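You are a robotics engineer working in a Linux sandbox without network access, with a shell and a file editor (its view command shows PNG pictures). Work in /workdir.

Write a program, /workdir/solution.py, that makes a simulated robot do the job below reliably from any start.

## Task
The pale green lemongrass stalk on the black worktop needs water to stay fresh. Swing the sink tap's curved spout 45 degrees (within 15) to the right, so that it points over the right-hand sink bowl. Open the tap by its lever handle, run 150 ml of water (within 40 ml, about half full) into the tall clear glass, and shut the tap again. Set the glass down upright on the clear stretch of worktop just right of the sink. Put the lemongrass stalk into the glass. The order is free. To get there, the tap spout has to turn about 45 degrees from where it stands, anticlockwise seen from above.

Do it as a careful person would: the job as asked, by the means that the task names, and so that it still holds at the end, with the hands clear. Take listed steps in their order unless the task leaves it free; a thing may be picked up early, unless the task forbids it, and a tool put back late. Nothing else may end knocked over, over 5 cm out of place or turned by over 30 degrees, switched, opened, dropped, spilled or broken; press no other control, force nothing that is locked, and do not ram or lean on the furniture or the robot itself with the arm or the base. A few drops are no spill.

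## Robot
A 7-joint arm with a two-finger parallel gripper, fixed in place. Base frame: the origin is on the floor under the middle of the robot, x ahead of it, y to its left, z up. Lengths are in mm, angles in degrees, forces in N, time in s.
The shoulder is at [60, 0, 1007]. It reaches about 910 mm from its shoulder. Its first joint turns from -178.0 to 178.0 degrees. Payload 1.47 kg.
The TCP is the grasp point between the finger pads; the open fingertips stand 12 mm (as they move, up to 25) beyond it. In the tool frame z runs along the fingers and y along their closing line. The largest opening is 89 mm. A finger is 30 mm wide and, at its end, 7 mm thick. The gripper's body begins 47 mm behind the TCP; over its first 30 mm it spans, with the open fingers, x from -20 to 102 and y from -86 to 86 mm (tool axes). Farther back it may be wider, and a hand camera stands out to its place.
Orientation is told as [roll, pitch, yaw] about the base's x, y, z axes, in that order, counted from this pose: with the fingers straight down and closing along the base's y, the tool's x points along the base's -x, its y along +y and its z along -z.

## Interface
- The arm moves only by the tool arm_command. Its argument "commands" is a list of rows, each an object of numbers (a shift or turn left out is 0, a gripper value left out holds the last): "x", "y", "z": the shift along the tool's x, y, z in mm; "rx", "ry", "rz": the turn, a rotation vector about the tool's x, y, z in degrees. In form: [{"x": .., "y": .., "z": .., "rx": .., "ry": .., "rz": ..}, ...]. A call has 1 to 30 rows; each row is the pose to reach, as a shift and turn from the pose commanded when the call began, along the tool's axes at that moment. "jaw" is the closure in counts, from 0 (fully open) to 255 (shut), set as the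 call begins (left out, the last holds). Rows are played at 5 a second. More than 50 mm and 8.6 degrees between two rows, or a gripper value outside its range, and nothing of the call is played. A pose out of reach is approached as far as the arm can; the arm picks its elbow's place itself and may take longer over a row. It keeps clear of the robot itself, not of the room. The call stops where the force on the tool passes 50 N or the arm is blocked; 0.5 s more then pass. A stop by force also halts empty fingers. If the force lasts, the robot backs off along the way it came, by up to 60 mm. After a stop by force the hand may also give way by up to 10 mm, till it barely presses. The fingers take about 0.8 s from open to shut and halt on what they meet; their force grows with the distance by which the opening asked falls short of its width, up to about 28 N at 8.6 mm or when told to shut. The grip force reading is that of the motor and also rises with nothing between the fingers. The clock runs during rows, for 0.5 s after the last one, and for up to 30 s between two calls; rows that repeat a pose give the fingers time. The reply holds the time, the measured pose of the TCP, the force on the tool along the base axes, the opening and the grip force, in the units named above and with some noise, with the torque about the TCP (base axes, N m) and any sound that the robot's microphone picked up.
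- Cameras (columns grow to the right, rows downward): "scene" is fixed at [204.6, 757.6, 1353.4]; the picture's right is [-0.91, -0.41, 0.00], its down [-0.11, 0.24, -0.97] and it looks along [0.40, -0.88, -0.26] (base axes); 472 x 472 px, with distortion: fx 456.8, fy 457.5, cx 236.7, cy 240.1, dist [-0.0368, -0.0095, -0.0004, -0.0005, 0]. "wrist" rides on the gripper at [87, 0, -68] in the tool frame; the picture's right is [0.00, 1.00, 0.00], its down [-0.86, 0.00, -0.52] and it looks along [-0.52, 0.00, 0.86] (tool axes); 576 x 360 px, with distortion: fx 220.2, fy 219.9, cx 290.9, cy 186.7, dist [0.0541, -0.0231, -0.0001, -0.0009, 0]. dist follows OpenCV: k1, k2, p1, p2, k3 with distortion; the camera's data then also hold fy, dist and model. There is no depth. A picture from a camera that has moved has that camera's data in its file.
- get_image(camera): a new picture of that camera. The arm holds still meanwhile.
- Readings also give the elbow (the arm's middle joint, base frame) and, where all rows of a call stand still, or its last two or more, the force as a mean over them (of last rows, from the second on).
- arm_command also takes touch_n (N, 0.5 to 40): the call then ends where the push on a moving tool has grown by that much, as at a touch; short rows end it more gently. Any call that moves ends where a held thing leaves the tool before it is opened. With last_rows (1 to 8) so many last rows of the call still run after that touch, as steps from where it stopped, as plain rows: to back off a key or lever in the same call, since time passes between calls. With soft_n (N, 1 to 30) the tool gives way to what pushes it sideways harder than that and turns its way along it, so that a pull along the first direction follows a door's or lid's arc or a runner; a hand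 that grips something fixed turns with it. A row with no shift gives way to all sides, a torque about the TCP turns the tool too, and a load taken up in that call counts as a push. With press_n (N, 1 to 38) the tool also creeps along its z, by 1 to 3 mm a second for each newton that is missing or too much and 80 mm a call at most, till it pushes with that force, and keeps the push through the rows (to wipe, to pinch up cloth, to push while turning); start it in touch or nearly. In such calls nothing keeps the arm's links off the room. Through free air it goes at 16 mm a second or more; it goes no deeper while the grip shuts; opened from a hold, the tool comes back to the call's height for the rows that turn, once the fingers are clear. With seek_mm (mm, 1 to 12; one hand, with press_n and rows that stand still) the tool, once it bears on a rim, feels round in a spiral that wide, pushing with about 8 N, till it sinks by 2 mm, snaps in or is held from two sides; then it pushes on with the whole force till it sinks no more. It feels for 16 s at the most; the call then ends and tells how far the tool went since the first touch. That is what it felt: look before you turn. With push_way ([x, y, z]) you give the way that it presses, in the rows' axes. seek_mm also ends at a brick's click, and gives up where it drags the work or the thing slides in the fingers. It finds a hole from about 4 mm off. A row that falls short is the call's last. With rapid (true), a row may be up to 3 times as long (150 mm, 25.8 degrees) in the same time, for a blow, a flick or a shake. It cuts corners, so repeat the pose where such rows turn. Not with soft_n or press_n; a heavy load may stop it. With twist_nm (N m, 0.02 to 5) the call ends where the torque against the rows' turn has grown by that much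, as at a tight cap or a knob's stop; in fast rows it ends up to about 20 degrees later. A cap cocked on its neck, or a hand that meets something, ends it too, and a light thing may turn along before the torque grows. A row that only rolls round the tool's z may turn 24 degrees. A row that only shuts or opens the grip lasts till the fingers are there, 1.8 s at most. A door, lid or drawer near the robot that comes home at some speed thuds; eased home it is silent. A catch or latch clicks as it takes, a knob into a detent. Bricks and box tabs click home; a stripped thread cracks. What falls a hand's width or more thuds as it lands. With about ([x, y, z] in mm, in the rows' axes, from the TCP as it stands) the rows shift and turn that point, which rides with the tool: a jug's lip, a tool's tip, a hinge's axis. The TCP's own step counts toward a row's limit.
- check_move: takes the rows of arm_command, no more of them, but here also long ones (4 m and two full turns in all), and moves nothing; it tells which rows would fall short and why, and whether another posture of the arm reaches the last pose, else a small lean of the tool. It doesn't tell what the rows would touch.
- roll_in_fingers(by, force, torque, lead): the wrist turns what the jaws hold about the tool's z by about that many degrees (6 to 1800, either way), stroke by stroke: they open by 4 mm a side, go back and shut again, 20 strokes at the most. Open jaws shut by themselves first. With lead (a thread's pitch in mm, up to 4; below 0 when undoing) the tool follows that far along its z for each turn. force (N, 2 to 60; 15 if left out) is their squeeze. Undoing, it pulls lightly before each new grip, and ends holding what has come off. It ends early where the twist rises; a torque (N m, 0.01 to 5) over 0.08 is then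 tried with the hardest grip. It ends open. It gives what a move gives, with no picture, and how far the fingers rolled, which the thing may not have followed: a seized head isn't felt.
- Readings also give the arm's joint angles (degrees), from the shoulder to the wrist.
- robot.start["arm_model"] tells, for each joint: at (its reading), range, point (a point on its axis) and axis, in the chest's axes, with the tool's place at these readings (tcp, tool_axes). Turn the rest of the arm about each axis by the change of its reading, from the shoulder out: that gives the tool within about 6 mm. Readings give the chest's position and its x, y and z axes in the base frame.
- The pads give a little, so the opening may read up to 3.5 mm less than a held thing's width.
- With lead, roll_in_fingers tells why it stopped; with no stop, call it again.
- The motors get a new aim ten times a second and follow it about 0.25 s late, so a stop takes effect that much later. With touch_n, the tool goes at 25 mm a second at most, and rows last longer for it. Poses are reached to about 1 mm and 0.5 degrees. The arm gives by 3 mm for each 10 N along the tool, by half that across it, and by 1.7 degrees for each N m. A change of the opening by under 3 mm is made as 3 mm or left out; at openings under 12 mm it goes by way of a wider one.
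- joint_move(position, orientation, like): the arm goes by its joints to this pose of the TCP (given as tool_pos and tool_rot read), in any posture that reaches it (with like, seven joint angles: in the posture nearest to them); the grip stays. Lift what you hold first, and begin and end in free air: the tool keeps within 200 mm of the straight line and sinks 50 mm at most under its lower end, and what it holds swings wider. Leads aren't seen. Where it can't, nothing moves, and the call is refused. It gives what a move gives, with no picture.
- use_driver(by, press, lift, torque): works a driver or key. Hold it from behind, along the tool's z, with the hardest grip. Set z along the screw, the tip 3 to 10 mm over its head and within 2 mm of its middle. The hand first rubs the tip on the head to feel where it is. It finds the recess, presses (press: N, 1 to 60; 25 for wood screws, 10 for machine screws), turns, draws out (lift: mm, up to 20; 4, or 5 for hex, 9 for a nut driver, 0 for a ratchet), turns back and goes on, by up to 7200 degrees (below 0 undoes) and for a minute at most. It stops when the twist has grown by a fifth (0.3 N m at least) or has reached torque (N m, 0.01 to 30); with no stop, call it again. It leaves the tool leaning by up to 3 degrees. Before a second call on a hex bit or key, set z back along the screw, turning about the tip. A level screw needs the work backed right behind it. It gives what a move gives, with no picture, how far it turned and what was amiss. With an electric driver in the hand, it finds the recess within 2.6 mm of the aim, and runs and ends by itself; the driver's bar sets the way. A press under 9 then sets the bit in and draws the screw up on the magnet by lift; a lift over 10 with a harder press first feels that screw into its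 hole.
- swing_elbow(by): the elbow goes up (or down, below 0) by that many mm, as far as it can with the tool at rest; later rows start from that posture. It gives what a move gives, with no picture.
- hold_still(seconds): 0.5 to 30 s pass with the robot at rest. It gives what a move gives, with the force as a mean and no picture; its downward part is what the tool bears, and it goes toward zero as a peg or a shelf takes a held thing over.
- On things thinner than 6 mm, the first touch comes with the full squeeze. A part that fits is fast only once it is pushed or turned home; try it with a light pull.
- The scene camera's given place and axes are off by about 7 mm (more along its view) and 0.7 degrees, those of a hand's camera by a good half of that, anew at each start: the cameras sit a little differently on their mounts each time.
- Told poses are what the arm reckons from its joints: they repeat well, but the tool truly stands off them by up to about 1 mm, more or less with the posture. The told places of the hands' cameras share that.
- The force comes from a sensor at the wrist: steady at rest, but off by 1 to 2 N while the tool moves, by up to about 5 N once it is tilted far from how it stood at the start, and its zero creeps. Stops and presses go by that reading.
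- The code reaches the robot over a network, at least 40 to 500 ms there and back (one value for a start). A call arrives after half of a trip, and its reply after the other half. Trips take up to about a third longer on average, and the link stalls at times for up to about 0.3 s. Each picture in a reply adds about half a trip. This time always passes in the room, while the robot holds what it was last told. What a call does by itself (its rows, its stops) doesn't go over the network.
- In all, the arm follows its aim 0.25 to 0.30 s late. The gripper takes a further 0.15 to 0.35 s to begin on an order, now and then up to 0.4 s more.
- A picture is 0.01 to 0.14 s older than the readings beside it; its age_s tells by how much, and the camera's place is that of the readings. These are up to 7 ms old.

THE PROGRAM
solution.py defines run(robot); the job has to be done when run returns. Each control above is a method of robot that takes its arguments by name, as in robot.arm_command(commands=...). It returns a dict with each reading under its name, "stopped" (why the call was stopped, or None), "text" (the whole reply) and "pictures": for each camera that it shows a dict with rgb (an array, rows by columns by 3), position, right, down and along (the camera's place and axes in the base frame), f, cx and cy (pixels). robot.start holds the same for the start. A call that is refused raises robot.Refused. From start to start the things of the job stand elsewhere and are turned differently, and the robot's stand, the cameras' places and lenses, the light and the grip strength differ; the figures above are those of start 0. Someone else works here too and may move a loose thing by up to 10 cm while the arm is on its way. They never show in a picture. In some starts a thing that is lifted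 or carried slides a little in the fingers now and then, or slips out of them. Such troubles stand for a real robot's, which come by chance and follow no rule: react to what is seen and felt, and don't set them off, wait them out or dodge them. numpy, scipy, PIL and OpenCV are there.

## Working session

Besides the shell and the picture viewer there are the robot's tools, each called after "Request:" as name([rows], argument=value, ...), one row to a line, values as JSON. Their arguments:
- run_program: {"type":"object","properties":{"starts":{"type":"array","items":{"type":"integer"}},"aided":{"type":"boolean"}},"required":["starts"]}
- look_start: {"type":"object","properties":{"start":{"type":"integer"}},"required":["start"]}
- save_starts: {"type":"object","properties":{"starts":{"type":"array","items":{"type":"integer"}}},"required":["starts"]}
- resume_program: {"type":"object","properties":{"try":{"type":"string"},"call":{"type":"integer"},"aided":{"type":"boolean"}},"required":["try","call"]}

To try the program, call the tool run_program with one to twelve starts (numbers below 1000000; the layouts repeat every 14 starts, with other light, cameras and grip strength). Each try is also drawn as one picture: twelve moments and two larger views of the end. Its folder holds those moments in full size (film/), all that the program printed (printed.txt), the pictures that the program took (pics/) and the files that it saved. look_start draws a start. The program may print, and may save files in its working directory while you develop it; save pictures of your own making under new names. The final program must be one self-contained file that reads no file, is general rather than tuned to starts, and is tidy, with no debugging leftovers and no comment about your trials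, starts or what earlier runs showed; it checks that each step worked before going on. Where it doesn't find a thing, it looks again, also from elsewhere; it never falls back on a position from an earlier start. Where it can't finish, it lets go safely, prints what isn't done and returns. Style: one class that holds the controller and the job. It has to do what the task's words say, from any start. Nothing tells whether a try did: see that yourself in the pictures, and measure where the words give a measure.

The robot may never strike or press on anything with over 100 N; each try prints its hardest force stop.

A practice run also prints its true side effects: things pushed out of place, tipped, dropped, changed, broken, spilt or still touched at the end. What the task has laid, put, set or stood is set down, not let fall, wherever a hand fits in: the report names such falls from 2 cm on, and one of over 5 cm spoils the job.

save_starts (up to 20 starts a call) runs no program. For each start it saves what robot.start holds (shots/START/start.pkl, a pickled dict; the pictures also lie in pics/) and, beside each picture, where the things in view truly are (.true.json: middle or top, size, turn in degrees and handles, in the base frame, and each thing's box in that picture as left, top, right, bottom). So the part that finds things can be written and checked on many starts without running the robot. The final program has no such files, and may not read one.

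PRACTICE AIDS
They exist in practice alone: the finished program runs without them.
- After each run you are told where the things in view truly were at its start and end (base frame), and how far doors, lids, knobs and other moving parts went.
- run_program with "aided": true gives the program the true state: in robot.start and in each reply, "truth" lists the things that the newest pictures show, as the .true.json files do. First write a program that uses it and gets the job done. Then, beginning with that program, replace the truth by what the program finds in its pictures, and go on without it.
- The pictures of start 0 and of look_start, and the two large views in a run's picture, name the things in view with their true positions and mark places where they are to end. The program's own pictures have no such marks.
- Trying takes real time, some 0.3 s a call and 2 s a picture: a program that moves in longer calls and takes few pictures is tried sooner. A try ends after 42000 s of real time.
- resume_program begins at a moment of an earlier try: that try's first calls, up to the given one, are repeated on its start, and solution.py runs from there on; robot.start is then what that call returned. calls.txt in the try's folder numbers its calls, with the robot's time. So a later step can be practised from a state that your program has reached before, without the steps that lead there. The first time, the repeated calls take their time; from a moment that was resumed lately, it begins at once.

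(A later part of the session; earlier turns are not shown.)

```bash
cd /workdir && sed -n '900,$p' dev/main.py; echo ------; cat dev/wrap.py; echo -----; cat dev/mk.sh dev/ed.py; echo ----; cat dev/lev.py; echo ----; cat dev/lev2.py; ls runs
```

```text
        self.move(end + 135 * upward, heading, step=25.0)
        if self.move(end + 20 * upward, step=5.0, touch=2.5):
            raise Trouble("the lemongrass met the glass")
        self.move(end - 12 * upward, step=1.5, touch=1.5)
        self.depth = (self.pos - end) @ upward
        self.release(50.0)
        self.move(self.pos - 50 * self.axes[:, 2], step=20.0)
        self.move(self.pos + 110 * UP, bearing(self.glass))
        self.move(self.pos + 20 * UP, tilt=40.0)

    # ------------------------------------------------------------------ the job

    def run(self):
        self.survey()
        self.stalk = next((ends for view in self.views[::-1] if (ends := self.find_stalk(view, self.place(*STRETCH_MIDDLE, WORKTOP_Z), 400)) is not None), None)
        if self.stalk is None:
            self.locate_stalk()
        self.swing_spout()
        self.put_glass_under_spout()
        self.fill_glass()
        self.set_glass_on_worktop()
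        self.stand_stalk_in_glass()
        for view in self.worktop_views(2):
            pass


def run(robot):
    LemongrassJob(robot).run()
------


# ---- development wrapper
np.set_printoptions(precision=1, suppress=True, linewidth=200)
class Dev(LemongrassJob):
    def log(self, *a):
        with open("log.txt", "a") as f: print(f"[{self.reading['t']:.1f}]", *a, file=f)
    def truth(self, r):
        self.T = getattr(self, "T", {})
        new = {t["name"]: t for t in r.get("truth", [])}
        for n, t in new.items():
            key = (t.get("now"), ) if "now" in t else (t.get("centre"), t.get("yaw"), t.get("tilt"))
            if n != "worktop beside the sink" and self.T.get(n, (None, None))[1] != key: self.log("   TRUE", n, *key)
            self.T[n] = (t, key)
    def look(self):
        r = self.robot.get_image(camera="wrist"); self.truth(r)
        return self.picture(r["pictures"]["wrist"])
    def play(self, poses, opening=None, touch=None, coupled=False):
        try: return super().play(poses, opening, touch, coupled)
        finally:
            r = self.reading; import sys
            f = sys._getframe(1); names = []
            while f and len(names) < 1:
                if f.f_code.co_name not in ("move", "<genexpr>", "travel", "set_jaws", "wrapped"): names.append(f"{f.f_code.co_name}:{f.f_lineno}")
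                f = f.f_back
            extra = [l[:200] for l in r["text"].split("\n") if l.split(":")[0] not in ("t","tool_pos","tool_rot","contact_force","ft_torque","gripper_width","grasp_force","joint angles","elbow","chest position","chest axes","mean force","joints allow a turn about the tool's z of")]
            if not names[0].startswith("weigh") or extra:
                self.log(names[0], len(poses), np.array(r["tool_pos"]), f"h{self.heading:.0f} t{self.tilt:.0f}", "e%.1f" % np.linalg.norm(r["tool_pos"] - poses[-1][0]), "F", r["contact_force"], "w", r["gripper_width"], r["grasp_force"], "j", np.round(r["joint angles"]).astype(int), extra or "")
    def jump(self, pos, heading, tilt):
        super().jump(pos, heading, tilt); r = self.reading
        self.log("jump", np.array(r["tool_pos"]), f"h{self.heading:.0f} t{self.tilt:.0f}", "e%.1f" % np.linalg.norm(r["tool_pos"] - pos), "j", np.round(r["joint angles"]).astype(int))
    def weigh(self):
        w = super().weigh(); self.log("WEIGH %.2f" % w); return w
    def find_glass(self, views, near, spread):
        g = super().find_glass(views, near, spread); self.log("GLASS", g, "%.2f" % self.score); return g
    def find_stalk(self, view, near, spread):
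        e = super().find_stalk(view, near, spread)
        self.log("STALK", None if e is None else (e.mean(0), round(float(np.degrees(np.arctan2(*(e[1] - e[0])[1::-1])))), self.taper, self.length)); return e
    def pull_lever(self, rest, *a):
        an = super().pull_lever(rest, *a); self.log("LEVER asked %.1f got %.1f poured %.0f lag %.2f" % (a[-1], an, self.poured, self.lag), [t["now"] for t in self.reading.get("truth", []) if t["name"] == "tap lever"]); return an
    def run_water(self, amount):
        super().run_water(amount); self.log("POURED", amount, self.poured)
def run(robot):
    job = Dev(robot); job.truth(robot.start)
    try: job.run()
    except Exception as e:
        import traceback; job.log(traceback.format_exc()); print("FAILED", repr(e))
    print("sink", job.sink, "water %.0f poured %.0f empty %s depth %s" % (job.water, job.poured, job.empty_weight, getattr(job, "depth", None)), "t", job.reading["t"])
-----
cd /workdir && cat dev/main.py dev/wrap.py > solution.py && python3 -c "import solution"
import re
s=open('/workdir/dev/main.py').read()
def rep(a,b):
    global s
    assert s.count(a)>=1,a
    s=s.replace(a,b)
def span(name):
    m=re.search(r'\n    (@staticmethod\n    )?def %s\(.*?(?=\n\n    (def |@|# ---)|\n\n\ndef )'%name,s,re.S); assert m,name
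    return m
def sub(name,new):
    global s
    m=span(name); s=s[:m.start()]+('\n'+new.strip('\n') if new else '')+s[m.end()+(0 if new else 1):]
def after(name,new):
    global s
    m=span(name); s=s[:m.end()]+'\n\n'+new.strip('\n')+s[m.end():]
def done(): open('/workdir/dev/main.py','w').write(s)
----
exec(open('dev/test_see.py').read().split("if __name__")[0])
import re
def load_run(run):
    i=int(re.search(r'start(\d+)',run).group(1)); job=LemongrassJob(Fake(i%14)); fs=sorted(glob.glob(run+'/pics/*wrist.png'))
    V=[view(job,f) for f in fs]
    job.views=V[:2]; job.calibrate_on_fingers(); job.sink=job.search_sink(); job.fit_sink(); job.views=V[:5]; job.fit_sink()
    for v in V: job.mask_hand(v)
    return job,V,fs
def edge_score(job,v,foot,h,r):
    sp=level(np.arange(0,360,5.)); c=foot+h*UP
    a,s1=job.colours(v,c+(r-1.2)*sp); b,s2=job.colours(v,c+(r+1.2)*sp)
    g=lambda x:(x[...,1]-.5*(x[...,0]+x[...,2]))/(x[...,1]+15)
    return np.mean(np.clip(g(b)-g(a),-.05,.1)*s1*s2), np.mean(np.clip(np.log((a.mean(1)+10)/(b.mean(1)+10)),-.3,.5)*s1*s2)
if __name__=='__main__':
  for i in (0,1,3):
    job,V,fs=load_run(f'runs/015_start{i}')
    G=job.find_glass([V[10]],at_height(V[10]['tcp'],870),60); G2=job.find_glass([V[10],V[12]],G,10)
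    H,Rr=np.arange(40,95,.5),np.arange(27,35,.25)
    for ks in ([10],[12],[13,14],[10,12,13,14]):
        S=np.array([[sum(edge_score(job,V[k],G,h,r)[1] for k in ks) for r in Rr] for h in H]); a,b=np.unravel_index(S.argmax(),S.shape); print(i,ks,G,G2,'h',H[a],'r',Rr[b],round(S.max()/len(ks),2))
    for k in (6,7,9):
        G=job.find_glass([V[k]],at_height(V[k]['tcp'],700),60); H=np.arange(10,115,.5)
        S=np.array([[edge_score(job,V[k],G,h,r)[0] for r in Rr] for h in H]); a,b=np.unravel_index(S.argmax(),S.shape); print('  bowl',k,G,'h',H[a],'r',Rr[b],round(S.max(),3))
----
exec(open('dev/lev.py').read().split("if __name__")[0])
R0,R1,F0=26.5,33.7,12.
def prof(job,v,G):
    hs=np.arange(16,120,1.); r=R0+(R1-R0)*(hs-F0)/(125-F0); hd=np.degrees(np.arctan2(*(G-v['origin'])[1::-1]))
    P=G+hs[:,None,None]*UP+r[:,None,None]*level(hd+np.linspace(-75,75,61))
    c,_=job.colours(v,P); return hs,((c[...,1]-.5*(c[...,0]+c[...,2]))/(c[...,1]+15)).mean(1),c.mean((1,2))
def vol(h): r=R0+(R1-R0)*(h-F0)/(125-F0); return np.pi*(h-F0)*(R0*R0+R0*r+r*r)/3000
im=np.full((500,1060,3),255,np.uint8); n=0
def show(job,v,z,tag):
    global n
    G=job.find_glass([v],at_height(v['tcp'],z),60); hs,p,l=prof(job,v,G); st=ndimage.gaussian_filter1d(p,2.5,order=1); k=st.argmax()
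    print(tag,'h',hs[k],'vol %.0f'%vol(hs[k]),'step %.4f'%st[k], 'below %.3f above %.3f'%(p[max(k-14,0):max(k-3,1)].mean(),p[k+3:k+14].mean()))
    cv2.polylines(im,[np.c_[(hs-15)*10,450-p*2500].astype(np.int32)],False,[int(x) for x in np.random.default_rng(n).integers(0,220,3)],1); n+=1
for i,vs in ((0,(0,116,151,151)),(1,(0,119,150,150)),(2,(0,121,170)),(3,(0,122,167,167))):
    job,V,fs=load_run(f'runs/015_start{i}')
    for k,w in zip((6,7,9,10),vs): show(job,V[k],700 if k<10 else 870,f'{i} {k} expect {w}')
    if i==0:
        for f,w in zip(sorted(glob.glob('runs/017_start0/pics/*wrist.png')),(0,147,276)): show(job,view(job,f),700,f'cal {w}')
cv2.imwrite('tmp/m.png',im)
002_start1
003_start0
004_start0
005_start0
006_start0
007_start0
008_start0
009_start0
010_start0
011_start0
011_start1
011_start2
011_start3
011_start4
011_start5
011_start6
012_start0
013_start0
014_start0
015_start0
015_start1
015_start2
015_start3
016_start0
017_start0
```

```bash
cd /workdir && sed -i 's/split("if __name__")\[0\])$/split("\\nif __name__")[0])/' dev/lev2.py && head -1 dev/lev2.py && cat dev/test_see.py | head -40 && rm -f tmp/m.png && time python3 dev/lev2.py; ls runs/015_start0/pics runs/017_start0/pics
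```

```text
exec(open('dev/lev.py').read().split("\nif __name__")[0])
import sys,glob,json,pickle,time
exec(open('dev/main.py').read())
np.set_printoptions(precision=1,suppress=True,linewidth=170)
class Fake:
    def __init__(s,i): s.start=pickle.load(open(f'shots/{i}/start.pkl','rb'))
def shot(f):
    d=json.load(open(f[:-4]+'.json')); d['rgb']=cv2.imread(f)[...,::-1].copy(); return d
def view(job,f,opening=88.8):
    st=job.robot.start; w=st['pictures']['wrist']; R=Rotation.from_euler('xyz',st['tool_rot'],degrees=True).as_matrix()@TOOL_DOWN
    A0=np.array([w['right'],w['down'],w['along']])@R; o0=R.T@(w['position']-st['tool_pos'])
    d=shot(f); R1=Rotation.from_matrix(np.array([d['right'],d['down'],d['along']]).T@A0).as_matrix()
    job.reading=dict(tool_pos=np.array(d['position'])-R1@o0,tool_rot=Rotation.from_matrix(R1@TOOL_DOWN.T).as_euler('xyz',degrees=True),gripper_width=opening)
    return job.picture(d)
def setup(i,fs):
    job=LemongrassJob(Fake(i)); V=[job.picture(job.robot.start['pictures']['wrist'])]+[view(job,f) for f in fs]
    job.views=V[:2]; job.calibrate_on_fingers(); job.sink=job.search_sink(); job.rough=job.sink.copy(); job.fit_sink(); job.views=V; job.ok=job.fit_sink(); return job
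if __name__=='__main__':
  cal=np.load('tmp/cal.npy')[15:].reshape(7,6); out=[]
  for i in range(7):
    t0=time.time(); T={t['name']:t for t in json.load(open(f'shots/{i}/pics/000_scene.true.json'))['things']}
    job=setup(i,sorted(glob.glob(f'runs/011_start{i}/pics/*wrist.png'))[1:]); P=np.r_[T['tap spout']['pivot'][:2],0]
    print(i,'rough',job.rough-P,'fit',job.sink-P,job.ok,'mount err',job.mount-cal[i],job.balance*100,round(time.time()-t0,1))
    mid=job.place(*STRETCH_MIDDLE,WORKTOP_Z); G=at_height(T['tall glass']['centre'],870)
    s=''
    for vs in [job.views[2:]]+[[v] for v in job.views[2:]]:
        g=job.find_glass(vs,mid,360); s+=f'{None if g is None else (g-G)[:2]} {job.score:.2f}  '
    print('  glass',s,round(time.time()-t0,1)); S=T['lemongrass stalk']; s=''
    for v in job.views[2:]:
        e=job.find_stalk(v,mid,400)
        s+='None ' if e is None else f"{(e.mean(0)-S['centre'])[:2]} {(np.degrees(np.arctan2(*(e[1]-e[0])[1::-1]))-S['yaw']+180)%360-180:.1f} tp{abs(job.taper):.1f} L{job.length} | "
    print('  stalk',s); job.glass=G; job.map_clutter()
    H=np.zeros((75,70),np.uint8); x,y=job.along_sink(job.clutter)
    np.maximum.at(H,(((120-x)/10).astype(int),((SINK_Y[0]+20-y)/10).astype(int)),(job.clutter[:,2]-840).astype(np.uint8))
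    im=cv2.applyColorMap(cv2.resize(H,None,fx=5,fy=5,interpolation=0),cv2.COLORMAP_TURBO)
    for c,r in(((-310,-1042),135),((-60,-672),35),((-30,-972),55)): cv2.circle(im,(int((SINK_Y[0]+20-c[1])/2),int((120-c[0])/2)),r//2,(255,255,255),1)
    out.append(im)
  cv2.imwrite('tmp/m.png',np.vstack([np.hstack(out[:4]),np.hstack(out[4:]+[out[0]*0])]))
0 6 expect 0 h 20.0 vol 18 step 0.0034 below 0.056 above 0.082
0 7 expect 116 h 58.0 vol 113 step 0.0054 below 0.030 above 0.090
0 9 expect 151 h 69.0 vol 144 step 0.0053 below 0.031 above 0.094
0 10 expect 151 h 75.0 vol 161 step 0.0103 below 0.019 above 0.107
cal 0 h 21.0 vol 20 step 0.0037 below 0.056 above 0.083
cal 147 h 72.0 vol 152 step 0.0062 below 0.030 above 0.097
cal 276 h 110.0 vol 271 step 0.0090 below 0.024 above 0.097
1 6 expect 0 h 19.0 vol 16 step 0.0025 below 0.050 above 0.065
1 7 expect 119 h 56.0 vol 108 step 0.0050 below 0.016 above 0.074
1 9 expect 150 h 66.0 vol 135 step 0.0054 below 0.015 above 0.076
1 10 expect 150 h 72.0 vol 152 step 0.0077 below 0.006 above 0.078
2 6 expect 0 h 22.0 vol 23 step 0.0042 below 0.044 above 0.073
2 7 expect 121 h 60.0 vol 119 step 0.0048 below 0.025 above 0.082
2 9 expect 170 h 74.0 vol 158 step 0.0057 below 0.025 above 0.089
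3 6 expect 0 h 23.0 vol 25 step 0.0026 below 0.052 above 0.075
3 7 expect 122 h 59.0 vol 116 step 0.0048 below 0.021 above 0.081
3 9 expect 167 h 73.0 vol 155 step 0.0056 below 0.019 above 0.085
3 10 expect 167 h 79.0 vol 173 step 0.0082 below 0.012 above 0.094
runs/015_start0/pics:
000_scene.json
000_scene.png
000_wrist.json
000_wrist.png
002_wrist.json
002_wrist.png
005_wrist.json
005_wrist.png
007_wrist.json
007_wrist.png
011_wrist.json
011_wrist.png
027_wrist.json
027_wrist.png
053_wrist.json
053_wrist.png
077_wrist.json
077_wrist.png
098_wrist.json
098_wrist.png
120_wrist.json
120_wrist.png
144_wrist.json
144_wrist.png
148_wrist.json
148_wrist.png
161_wrist.json
161_wrist.png
174_wrist.json
174_wrist.png
176_wrist.json
176_wrist.png

runs/017_start0/pics:
193_wrist.json
193_wrist.png
346_wrist.json
346_wrist.png
490_wrist.json
490_wrist.png
real	0m5.344s
user	0m5.208s
sys	0m0.470s
```

View /workdir/tmp/m.png

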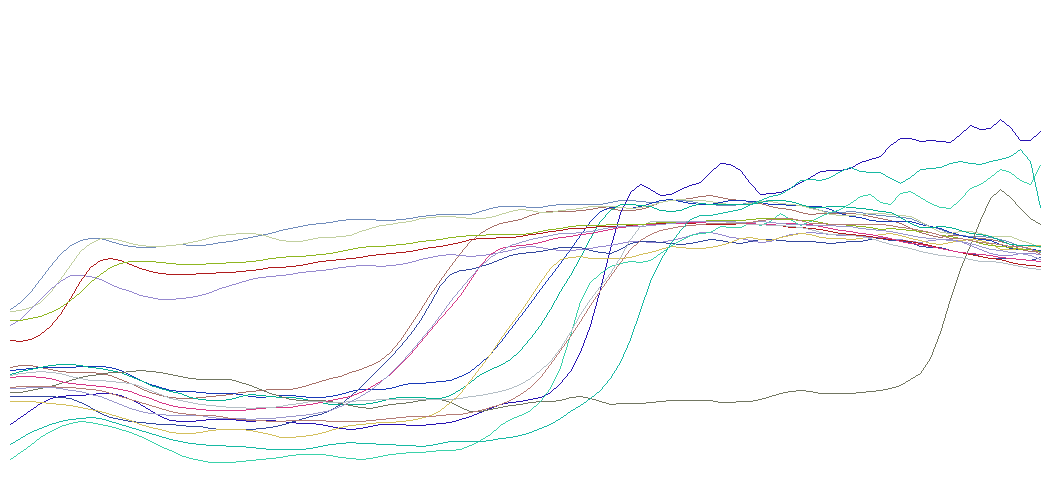

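```bash
cd /workdir && cat dev/mont.py; python3 - <<'E'
import cv2,numpy as np,glob
fs=sorted(glob.glob('runs/017_start0/pics/*wrist.png'))+['runs/015_start0/pics/144_wrist.png']
ims=[cv2.resize(cv2.imread(f)[120:330,190:390],None,fx=2,fy=2,interpolation=cv2.INTER_CUBIC) for f in fs]
cv2.imwrite('tmp/c.png',np.hstack(ims))
E
```

```text
import sys, cv2, numpy as np, glob, os
def mont(files, out, cols=3, scale=1.0):
    ims=[cv2.imread(f) for f in files]
    ims=[cv2.resize(i,None,fx=scale,fy=scale,interpolation=cv2.INTER_AREA if scale<1 else cv2.INTER_CUBIC) for i in ims]
    h=max(i.shape[0] for i in ims); w=max(i.shape[1] for i in ims)
    rows=(len(ims)+cols-1)//cols
    M=np.zeros((rows*h,cols*w,3),np.uint8)
    for k,(i,f) in enumerate(zip(ims,files)):
        y,x=k//cols*h,k%cols*w; M[y:y+i.shape[0],x:x+i.shape[1]]=i
        cv2.putText(M,os.path.basename(f)[:-4],(x+3,y+14),0,0.45,(0,255,255),1)
    cv2.imwrite(out,M)
if __name__=='__main__':
    mont(sys.argv[4:],sys.argv[1],int(sys.argv[2]),float(sys.argv[3]))
```

View /workdir/tmp/c.png

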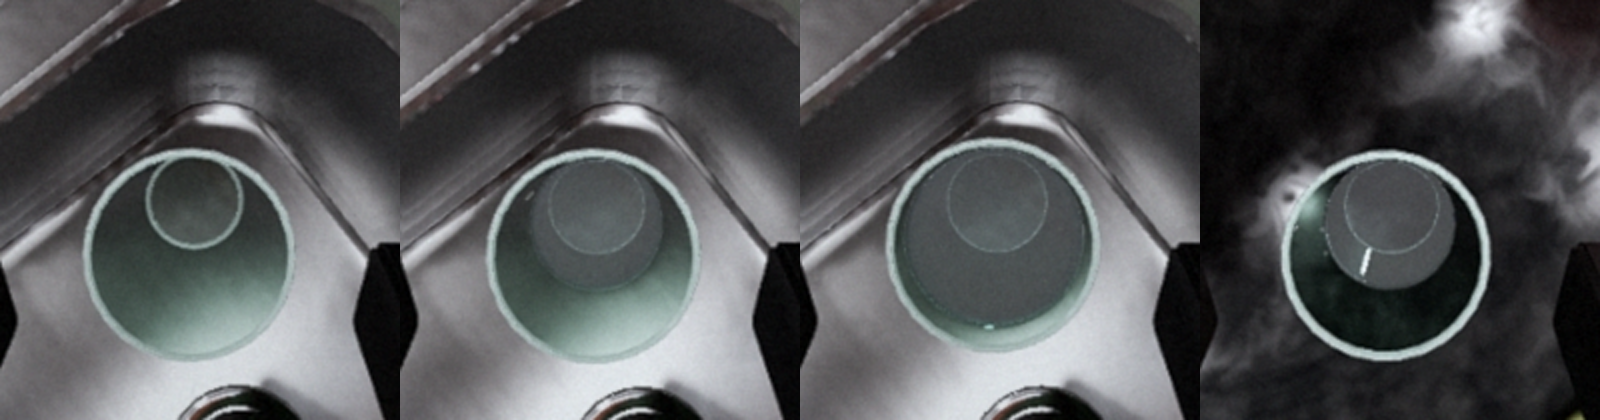

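```bash
cd /workdir && python3 dev/mont.py tmp/m.png 3 1 runs/015_start0/pics/{148,161,174}_wrist.png runs/015_start1/pics/$(ls runs/015_start1/pics | grep wrist.png | tail -3 | head -1) runs/015_start3/pics/$(ls runs/015_start3/pics | grep wrist.png | tail -3 | head -1) runs/015_start3/pics/$(ls runs/015_start3/pics | grep wrist.png | tail -2 | head -1); cat dev/ksim.py
```

```text
"""kinematic stand-in for the robot, to check postures, reach and clearances on random layouts"""
import sys,pickle,json
exec(open('/workdir/dev/main.py').read())
from scipy.spatial.transform import Rotation as Rot
src=open('/workdir/dev/base.py').read(); exec(src[src.index('class Arm'):src.index('def jaw')])
np.set_printoptions(precision=0,suppress=True,linewidth=170)
class Refused(Exception): pass
def cyl(c,r,z0,z1,fill=False):
    rs=np.arange(r,0,-10.) if fill else [r]
    return np.array([[c[0]+q*np.cos(a),c[1]+q*np.sin(a),z] for q in rs for a in np.arange(0,6.28,10/q) for z in (np.r_[np.arange(z0,z1,10.),z1] if q==r else [z1])])
class Sim:
    Refused=Refused
    def __init__(s,i,tap):
        s.start=pickle.load(open(f'/workdir/shots/{i}/start.pkl','rb')); s.a=Arm(s.start); s.q=np.array(s.start['joint angles']); s.p,s.R=s.a.fk(s.q)[:2]
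        s.w=88.8; s.t=0; s.trace=[]; s.tag=''; s.tap=tap; s.block=None
    def step(s,q,p,R,like=None,n=2):
        for k in range(n):
            t,Rq,P,A=s.a.fk(q); e=np.r_[(p-t)/1000,Rot.from_matrix(R@Rq.T).as_rotvec()]
            J=np.vstack([np.cross(A,t-P).T/1000,A.T]); Ji=J.T@np.linalg.inv(J@J.T+(1e-5 if like is None else 1e-3*(k<n-15)+1e-5)*np.eye(6)); dq=Ji@e
            if like is not None and k<n-15: dq+=(np.eye(7)-Ji@J)@np.radians(like-q)*.3
            dq*=min(1,.3/(np.abs(dq).max()+1e-9)); q=np.clip(q+np.degrees(dq),s.a.lim[:,0],s.a.lim[:,1])
        return q
    def reply(s,stopped=None):
        t,R,P,A=s.a.fk(s.q); err=np.linalg.norm(t-s.p)
        if err>3: s.p=t
        return dict(t=s.t,tool_pos=t,tool_rot=Rot.from_matrix(R@TOOL_DOWN.T).as_euler('xyz',degrees=True),gripper_width=s.w,stopped=stopped,text='out of reach' if err>3 else '',**{'joint angles':s.q.copy(),'mean force':[0,0,0]})
    def rec(s): s.trace.append((s.tag,s.q.copy(),s.w,*s.a.fk(s.q)[:3]))
    def arm_command(s,commands,jaw=None,touch_n=None):
        assert 1<=len(commands)<=30
        if jaw is not None: s.w=max(88.8-jaw/2.85,s.block or 0)
        p0,R0=s.p,s.R; s.t+=.6+.2*len(commands); last=np.zeros(6)
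        for k,c in enumerate(commands):
            v=np.array([c[n] for n in('x','y','z','rx','ry','rz')]); d=np.linalg.norm((v-last)[:3])
            assert d<=50 and np.degrees((Rot.from_rotvec(v[3:],degrees=True)*Rot.from_rotvec(last[3:],degrees=True).inv()).magnitude())<=8.6,(s.tag,v,last)
            for f in ((.34,.67,1) if d>6 or np.abs(v-last)[3:].max()>1 else (1,)):
                u=last+f*(v-last); s.p,s.R=p0+R0@u[:3],R0@Rot.from_rotvec(u[3:],degrees=True).as_matrix(); s.q=s.step(s.q,s.p,s.R)
            last=v; s.rec()
            if touch_n and d<2.1 and k>=len(commands)-7: return s.reply('as was asked')
        return s.reply()
    def joint_move(s,position,orientation,like):
        s.p,s.R=np.array(position),Rot.from_euler('xyz',orientation,degrees=True).as_matrix()@TOOL_DOWN
        q0,q1=s.q,s.step(np.array(like),s.p,s.R,np.array(like),70); s.t+=3
        for f in np.linspace(0,1,12)[1:]: s.q=q0+f*(q1-q0); s.rec()
        return s.reply()
class Job(LemongrassJob):
    def setup(s,tap,glass,stalk):
        s.sink=np.r_[tap,0.]; s.G=glass; s.S=stalk; T=np.r_[tap,0]
        s.true=np.vstack([cyl((-60,-672),38,870,990),cyl((-57,-665),28,990,1040),cyl((-310,-1042),135,900,981),cyl((-310,-1042),115,981,1011,1),cyl((-30,-972),55,870,1070)])+T
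        wall=s.place(*np.meshgrid([125.0],np.arange(-1200,0,10.),np.arange(880,1400,10.))).reshape(-1,3)
        s.clutter=cKDTree(np.vstack([s.true,wall]))
    def survey(s):
        s.jump(np.array(SINK_VIEWS[0][0]),*SINK_VIEWS[0][1:]); list(s.worktop_views(3)); s.glass=s.G; s.views=[0]
    def look(s): return None
    def find_glass(s,views,near,spread): return near if spread<200 else s.G
    def find_stalk(s,view,near,spread): return s.S
    def stalk_in_glass(s): return True
    def stalk_shift(s,*a): return 0
    def stalk_pieces(s,*a): return np.empty((0,3))
    def weigh(s): s.n=getattr(s,'n',0)+1; return 2.2 if s.n==1 else 3.7
    def grip(s,name,width,opening=0.):
        s.robot.block=width; r=super().grip(name,width,opening); s.robot.block=None; return r
    def play(s,*a,**k):
        f=sys._getframe(1)
        while f.f_code.co_name in('move','<genexpr>','travel','set_jaws','play','jump','approach'): f=f.f_back
        s.robot.tag=f.f_code.co_name; return super().play(*a,**k)
    def jump(s,*a):
        f=sys._getframe(1)
        while f.f_code.co_name in('travel',): f=f.f_back
        s.robot.tag='J'+f.f_code.co_name; return super().jump(*a)
def layout(seed):
    if seed<14:
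        T={t['name']:t for t in json.load(open(f'/workdir/shots/{seed}/pics/000_scene.true.json'))['things']}
        tap=np.array(T['tap spout']['pivot'][:2]); g=at_height(T['tall glass']['centre'],870); c=at_height(T['lemongrass stalk']['centre'],876.5); u=level(T['lemongrass stalk']['yaw'])
        return tap,g,np.array([c-110*u,c+110*u])
    r=np.random.default_rng(seed); tap=np.array([810,262.])+r.choice([-50,0,50],2)
    while True:
        g=np.r_[tap+[r.uniform(-470,-140),r.uniform(-845,-585)],870]; c=np.r_[tap+[r.uniform(-490,-200),r.uniform(-860,-600)],876.5]; u=level(r.uniform(-180,180)); S=np.array([c-110*u,c+110*u]); L=np.linspace(*S,23)
        if apart(L,g).min()>70 and apart(L,np.r_[tap+[-310,-1042],0]).min()>140 and apart(L,np.r_[tap+[-60,-672],0]).min()>55 and apart(g,SHOULDER)<790 and apart(c,SHOULDER)<730: return tap,g,S
def trial(seed):
    tap,g,S=layout(seed); rb=Sim(seed%14,tap); job=Job(rb); job.setup(tap,g,S); err=''
    import io,contextlib; buf=io.StringIO()
    try:
        with contextlib.redirect_stdout(buf): job.run()
    except Trouble as e: err=f'{rb.tag}: {e}'
    err+=buf.getvalue().replace('\n',' | ')
    tr=rb.trace[11:]; Q=np.array([t[1] for t in tr]); tree=cKDTree(job.true); out={}
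    def worst(name,v): k=int(np.argmin(v)); out[name]=(round(float(v[k])),tr[k][0])
    worst('elbow',[t[5][3][2] for t in tr]); worst('j5',-np.abs(Q[:,4])); worst('j7',-np.abs(Q[:,6])); worst('j6',Q[:,5]); worst('j4',-Q[:,3])
    H=[t[3]+hand_points(t[2])@t[4].T for t in tr]
    worst('clut',[tree.query(h)[0].min() for h in H])
    worst('cab',[min(np.hypot(max(tap[0]-210-p[0],0),max(1470-p[2],0)) for p in (t[5][4],t[5][6],t[3]-260*t[4][:,2]))-55 for t in tr])
    def spout(a):
        u=-level(a); T=np.r_[tap,0]; th=np.linspace(0,np.pi,30)
        return np.vstack([T+190*u+np.outer(np.arange(1100,1137,8),UP),T+95*u+1137*UP+95*(np.outer(np.cos(th),u)+np.outer(np.sin(th),UP)),T+np.outer(np.arange(880,1137,8),UP)])
    k0=min(k for k,t in enumerate(tr) if t[0]=='swing_spout') ; k1=max(k for k,t in enumerate(tr) if t[0]=='swing_spout'); t0,t1=cKDTree(spout(0)),cKDTree(spout(SPOUT_GOAL))
    worst('spout',[99 if k0<=k<k1 or tr[k][0] in('pull_lever',) else (t0 if k<k0 else t1).query(h)[0].min()-13 for k,h in enumerate(H)])
    return seed,err,out,getattr(job,'info','')
if __name__=='__main__':
    from multiprocessing import Pool
    R=Pool().map(trial,range(int(sys.argv[1]),int(sys.argv[2])))
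    for r in R:
        if r[1]: print('ERR',r[0],r[1])
    for k in R[0][2]: print(k,[(r[0],*r[2][k]) for r in sorted(R,key=lambda r:r[2][k][0])[:5]])
```

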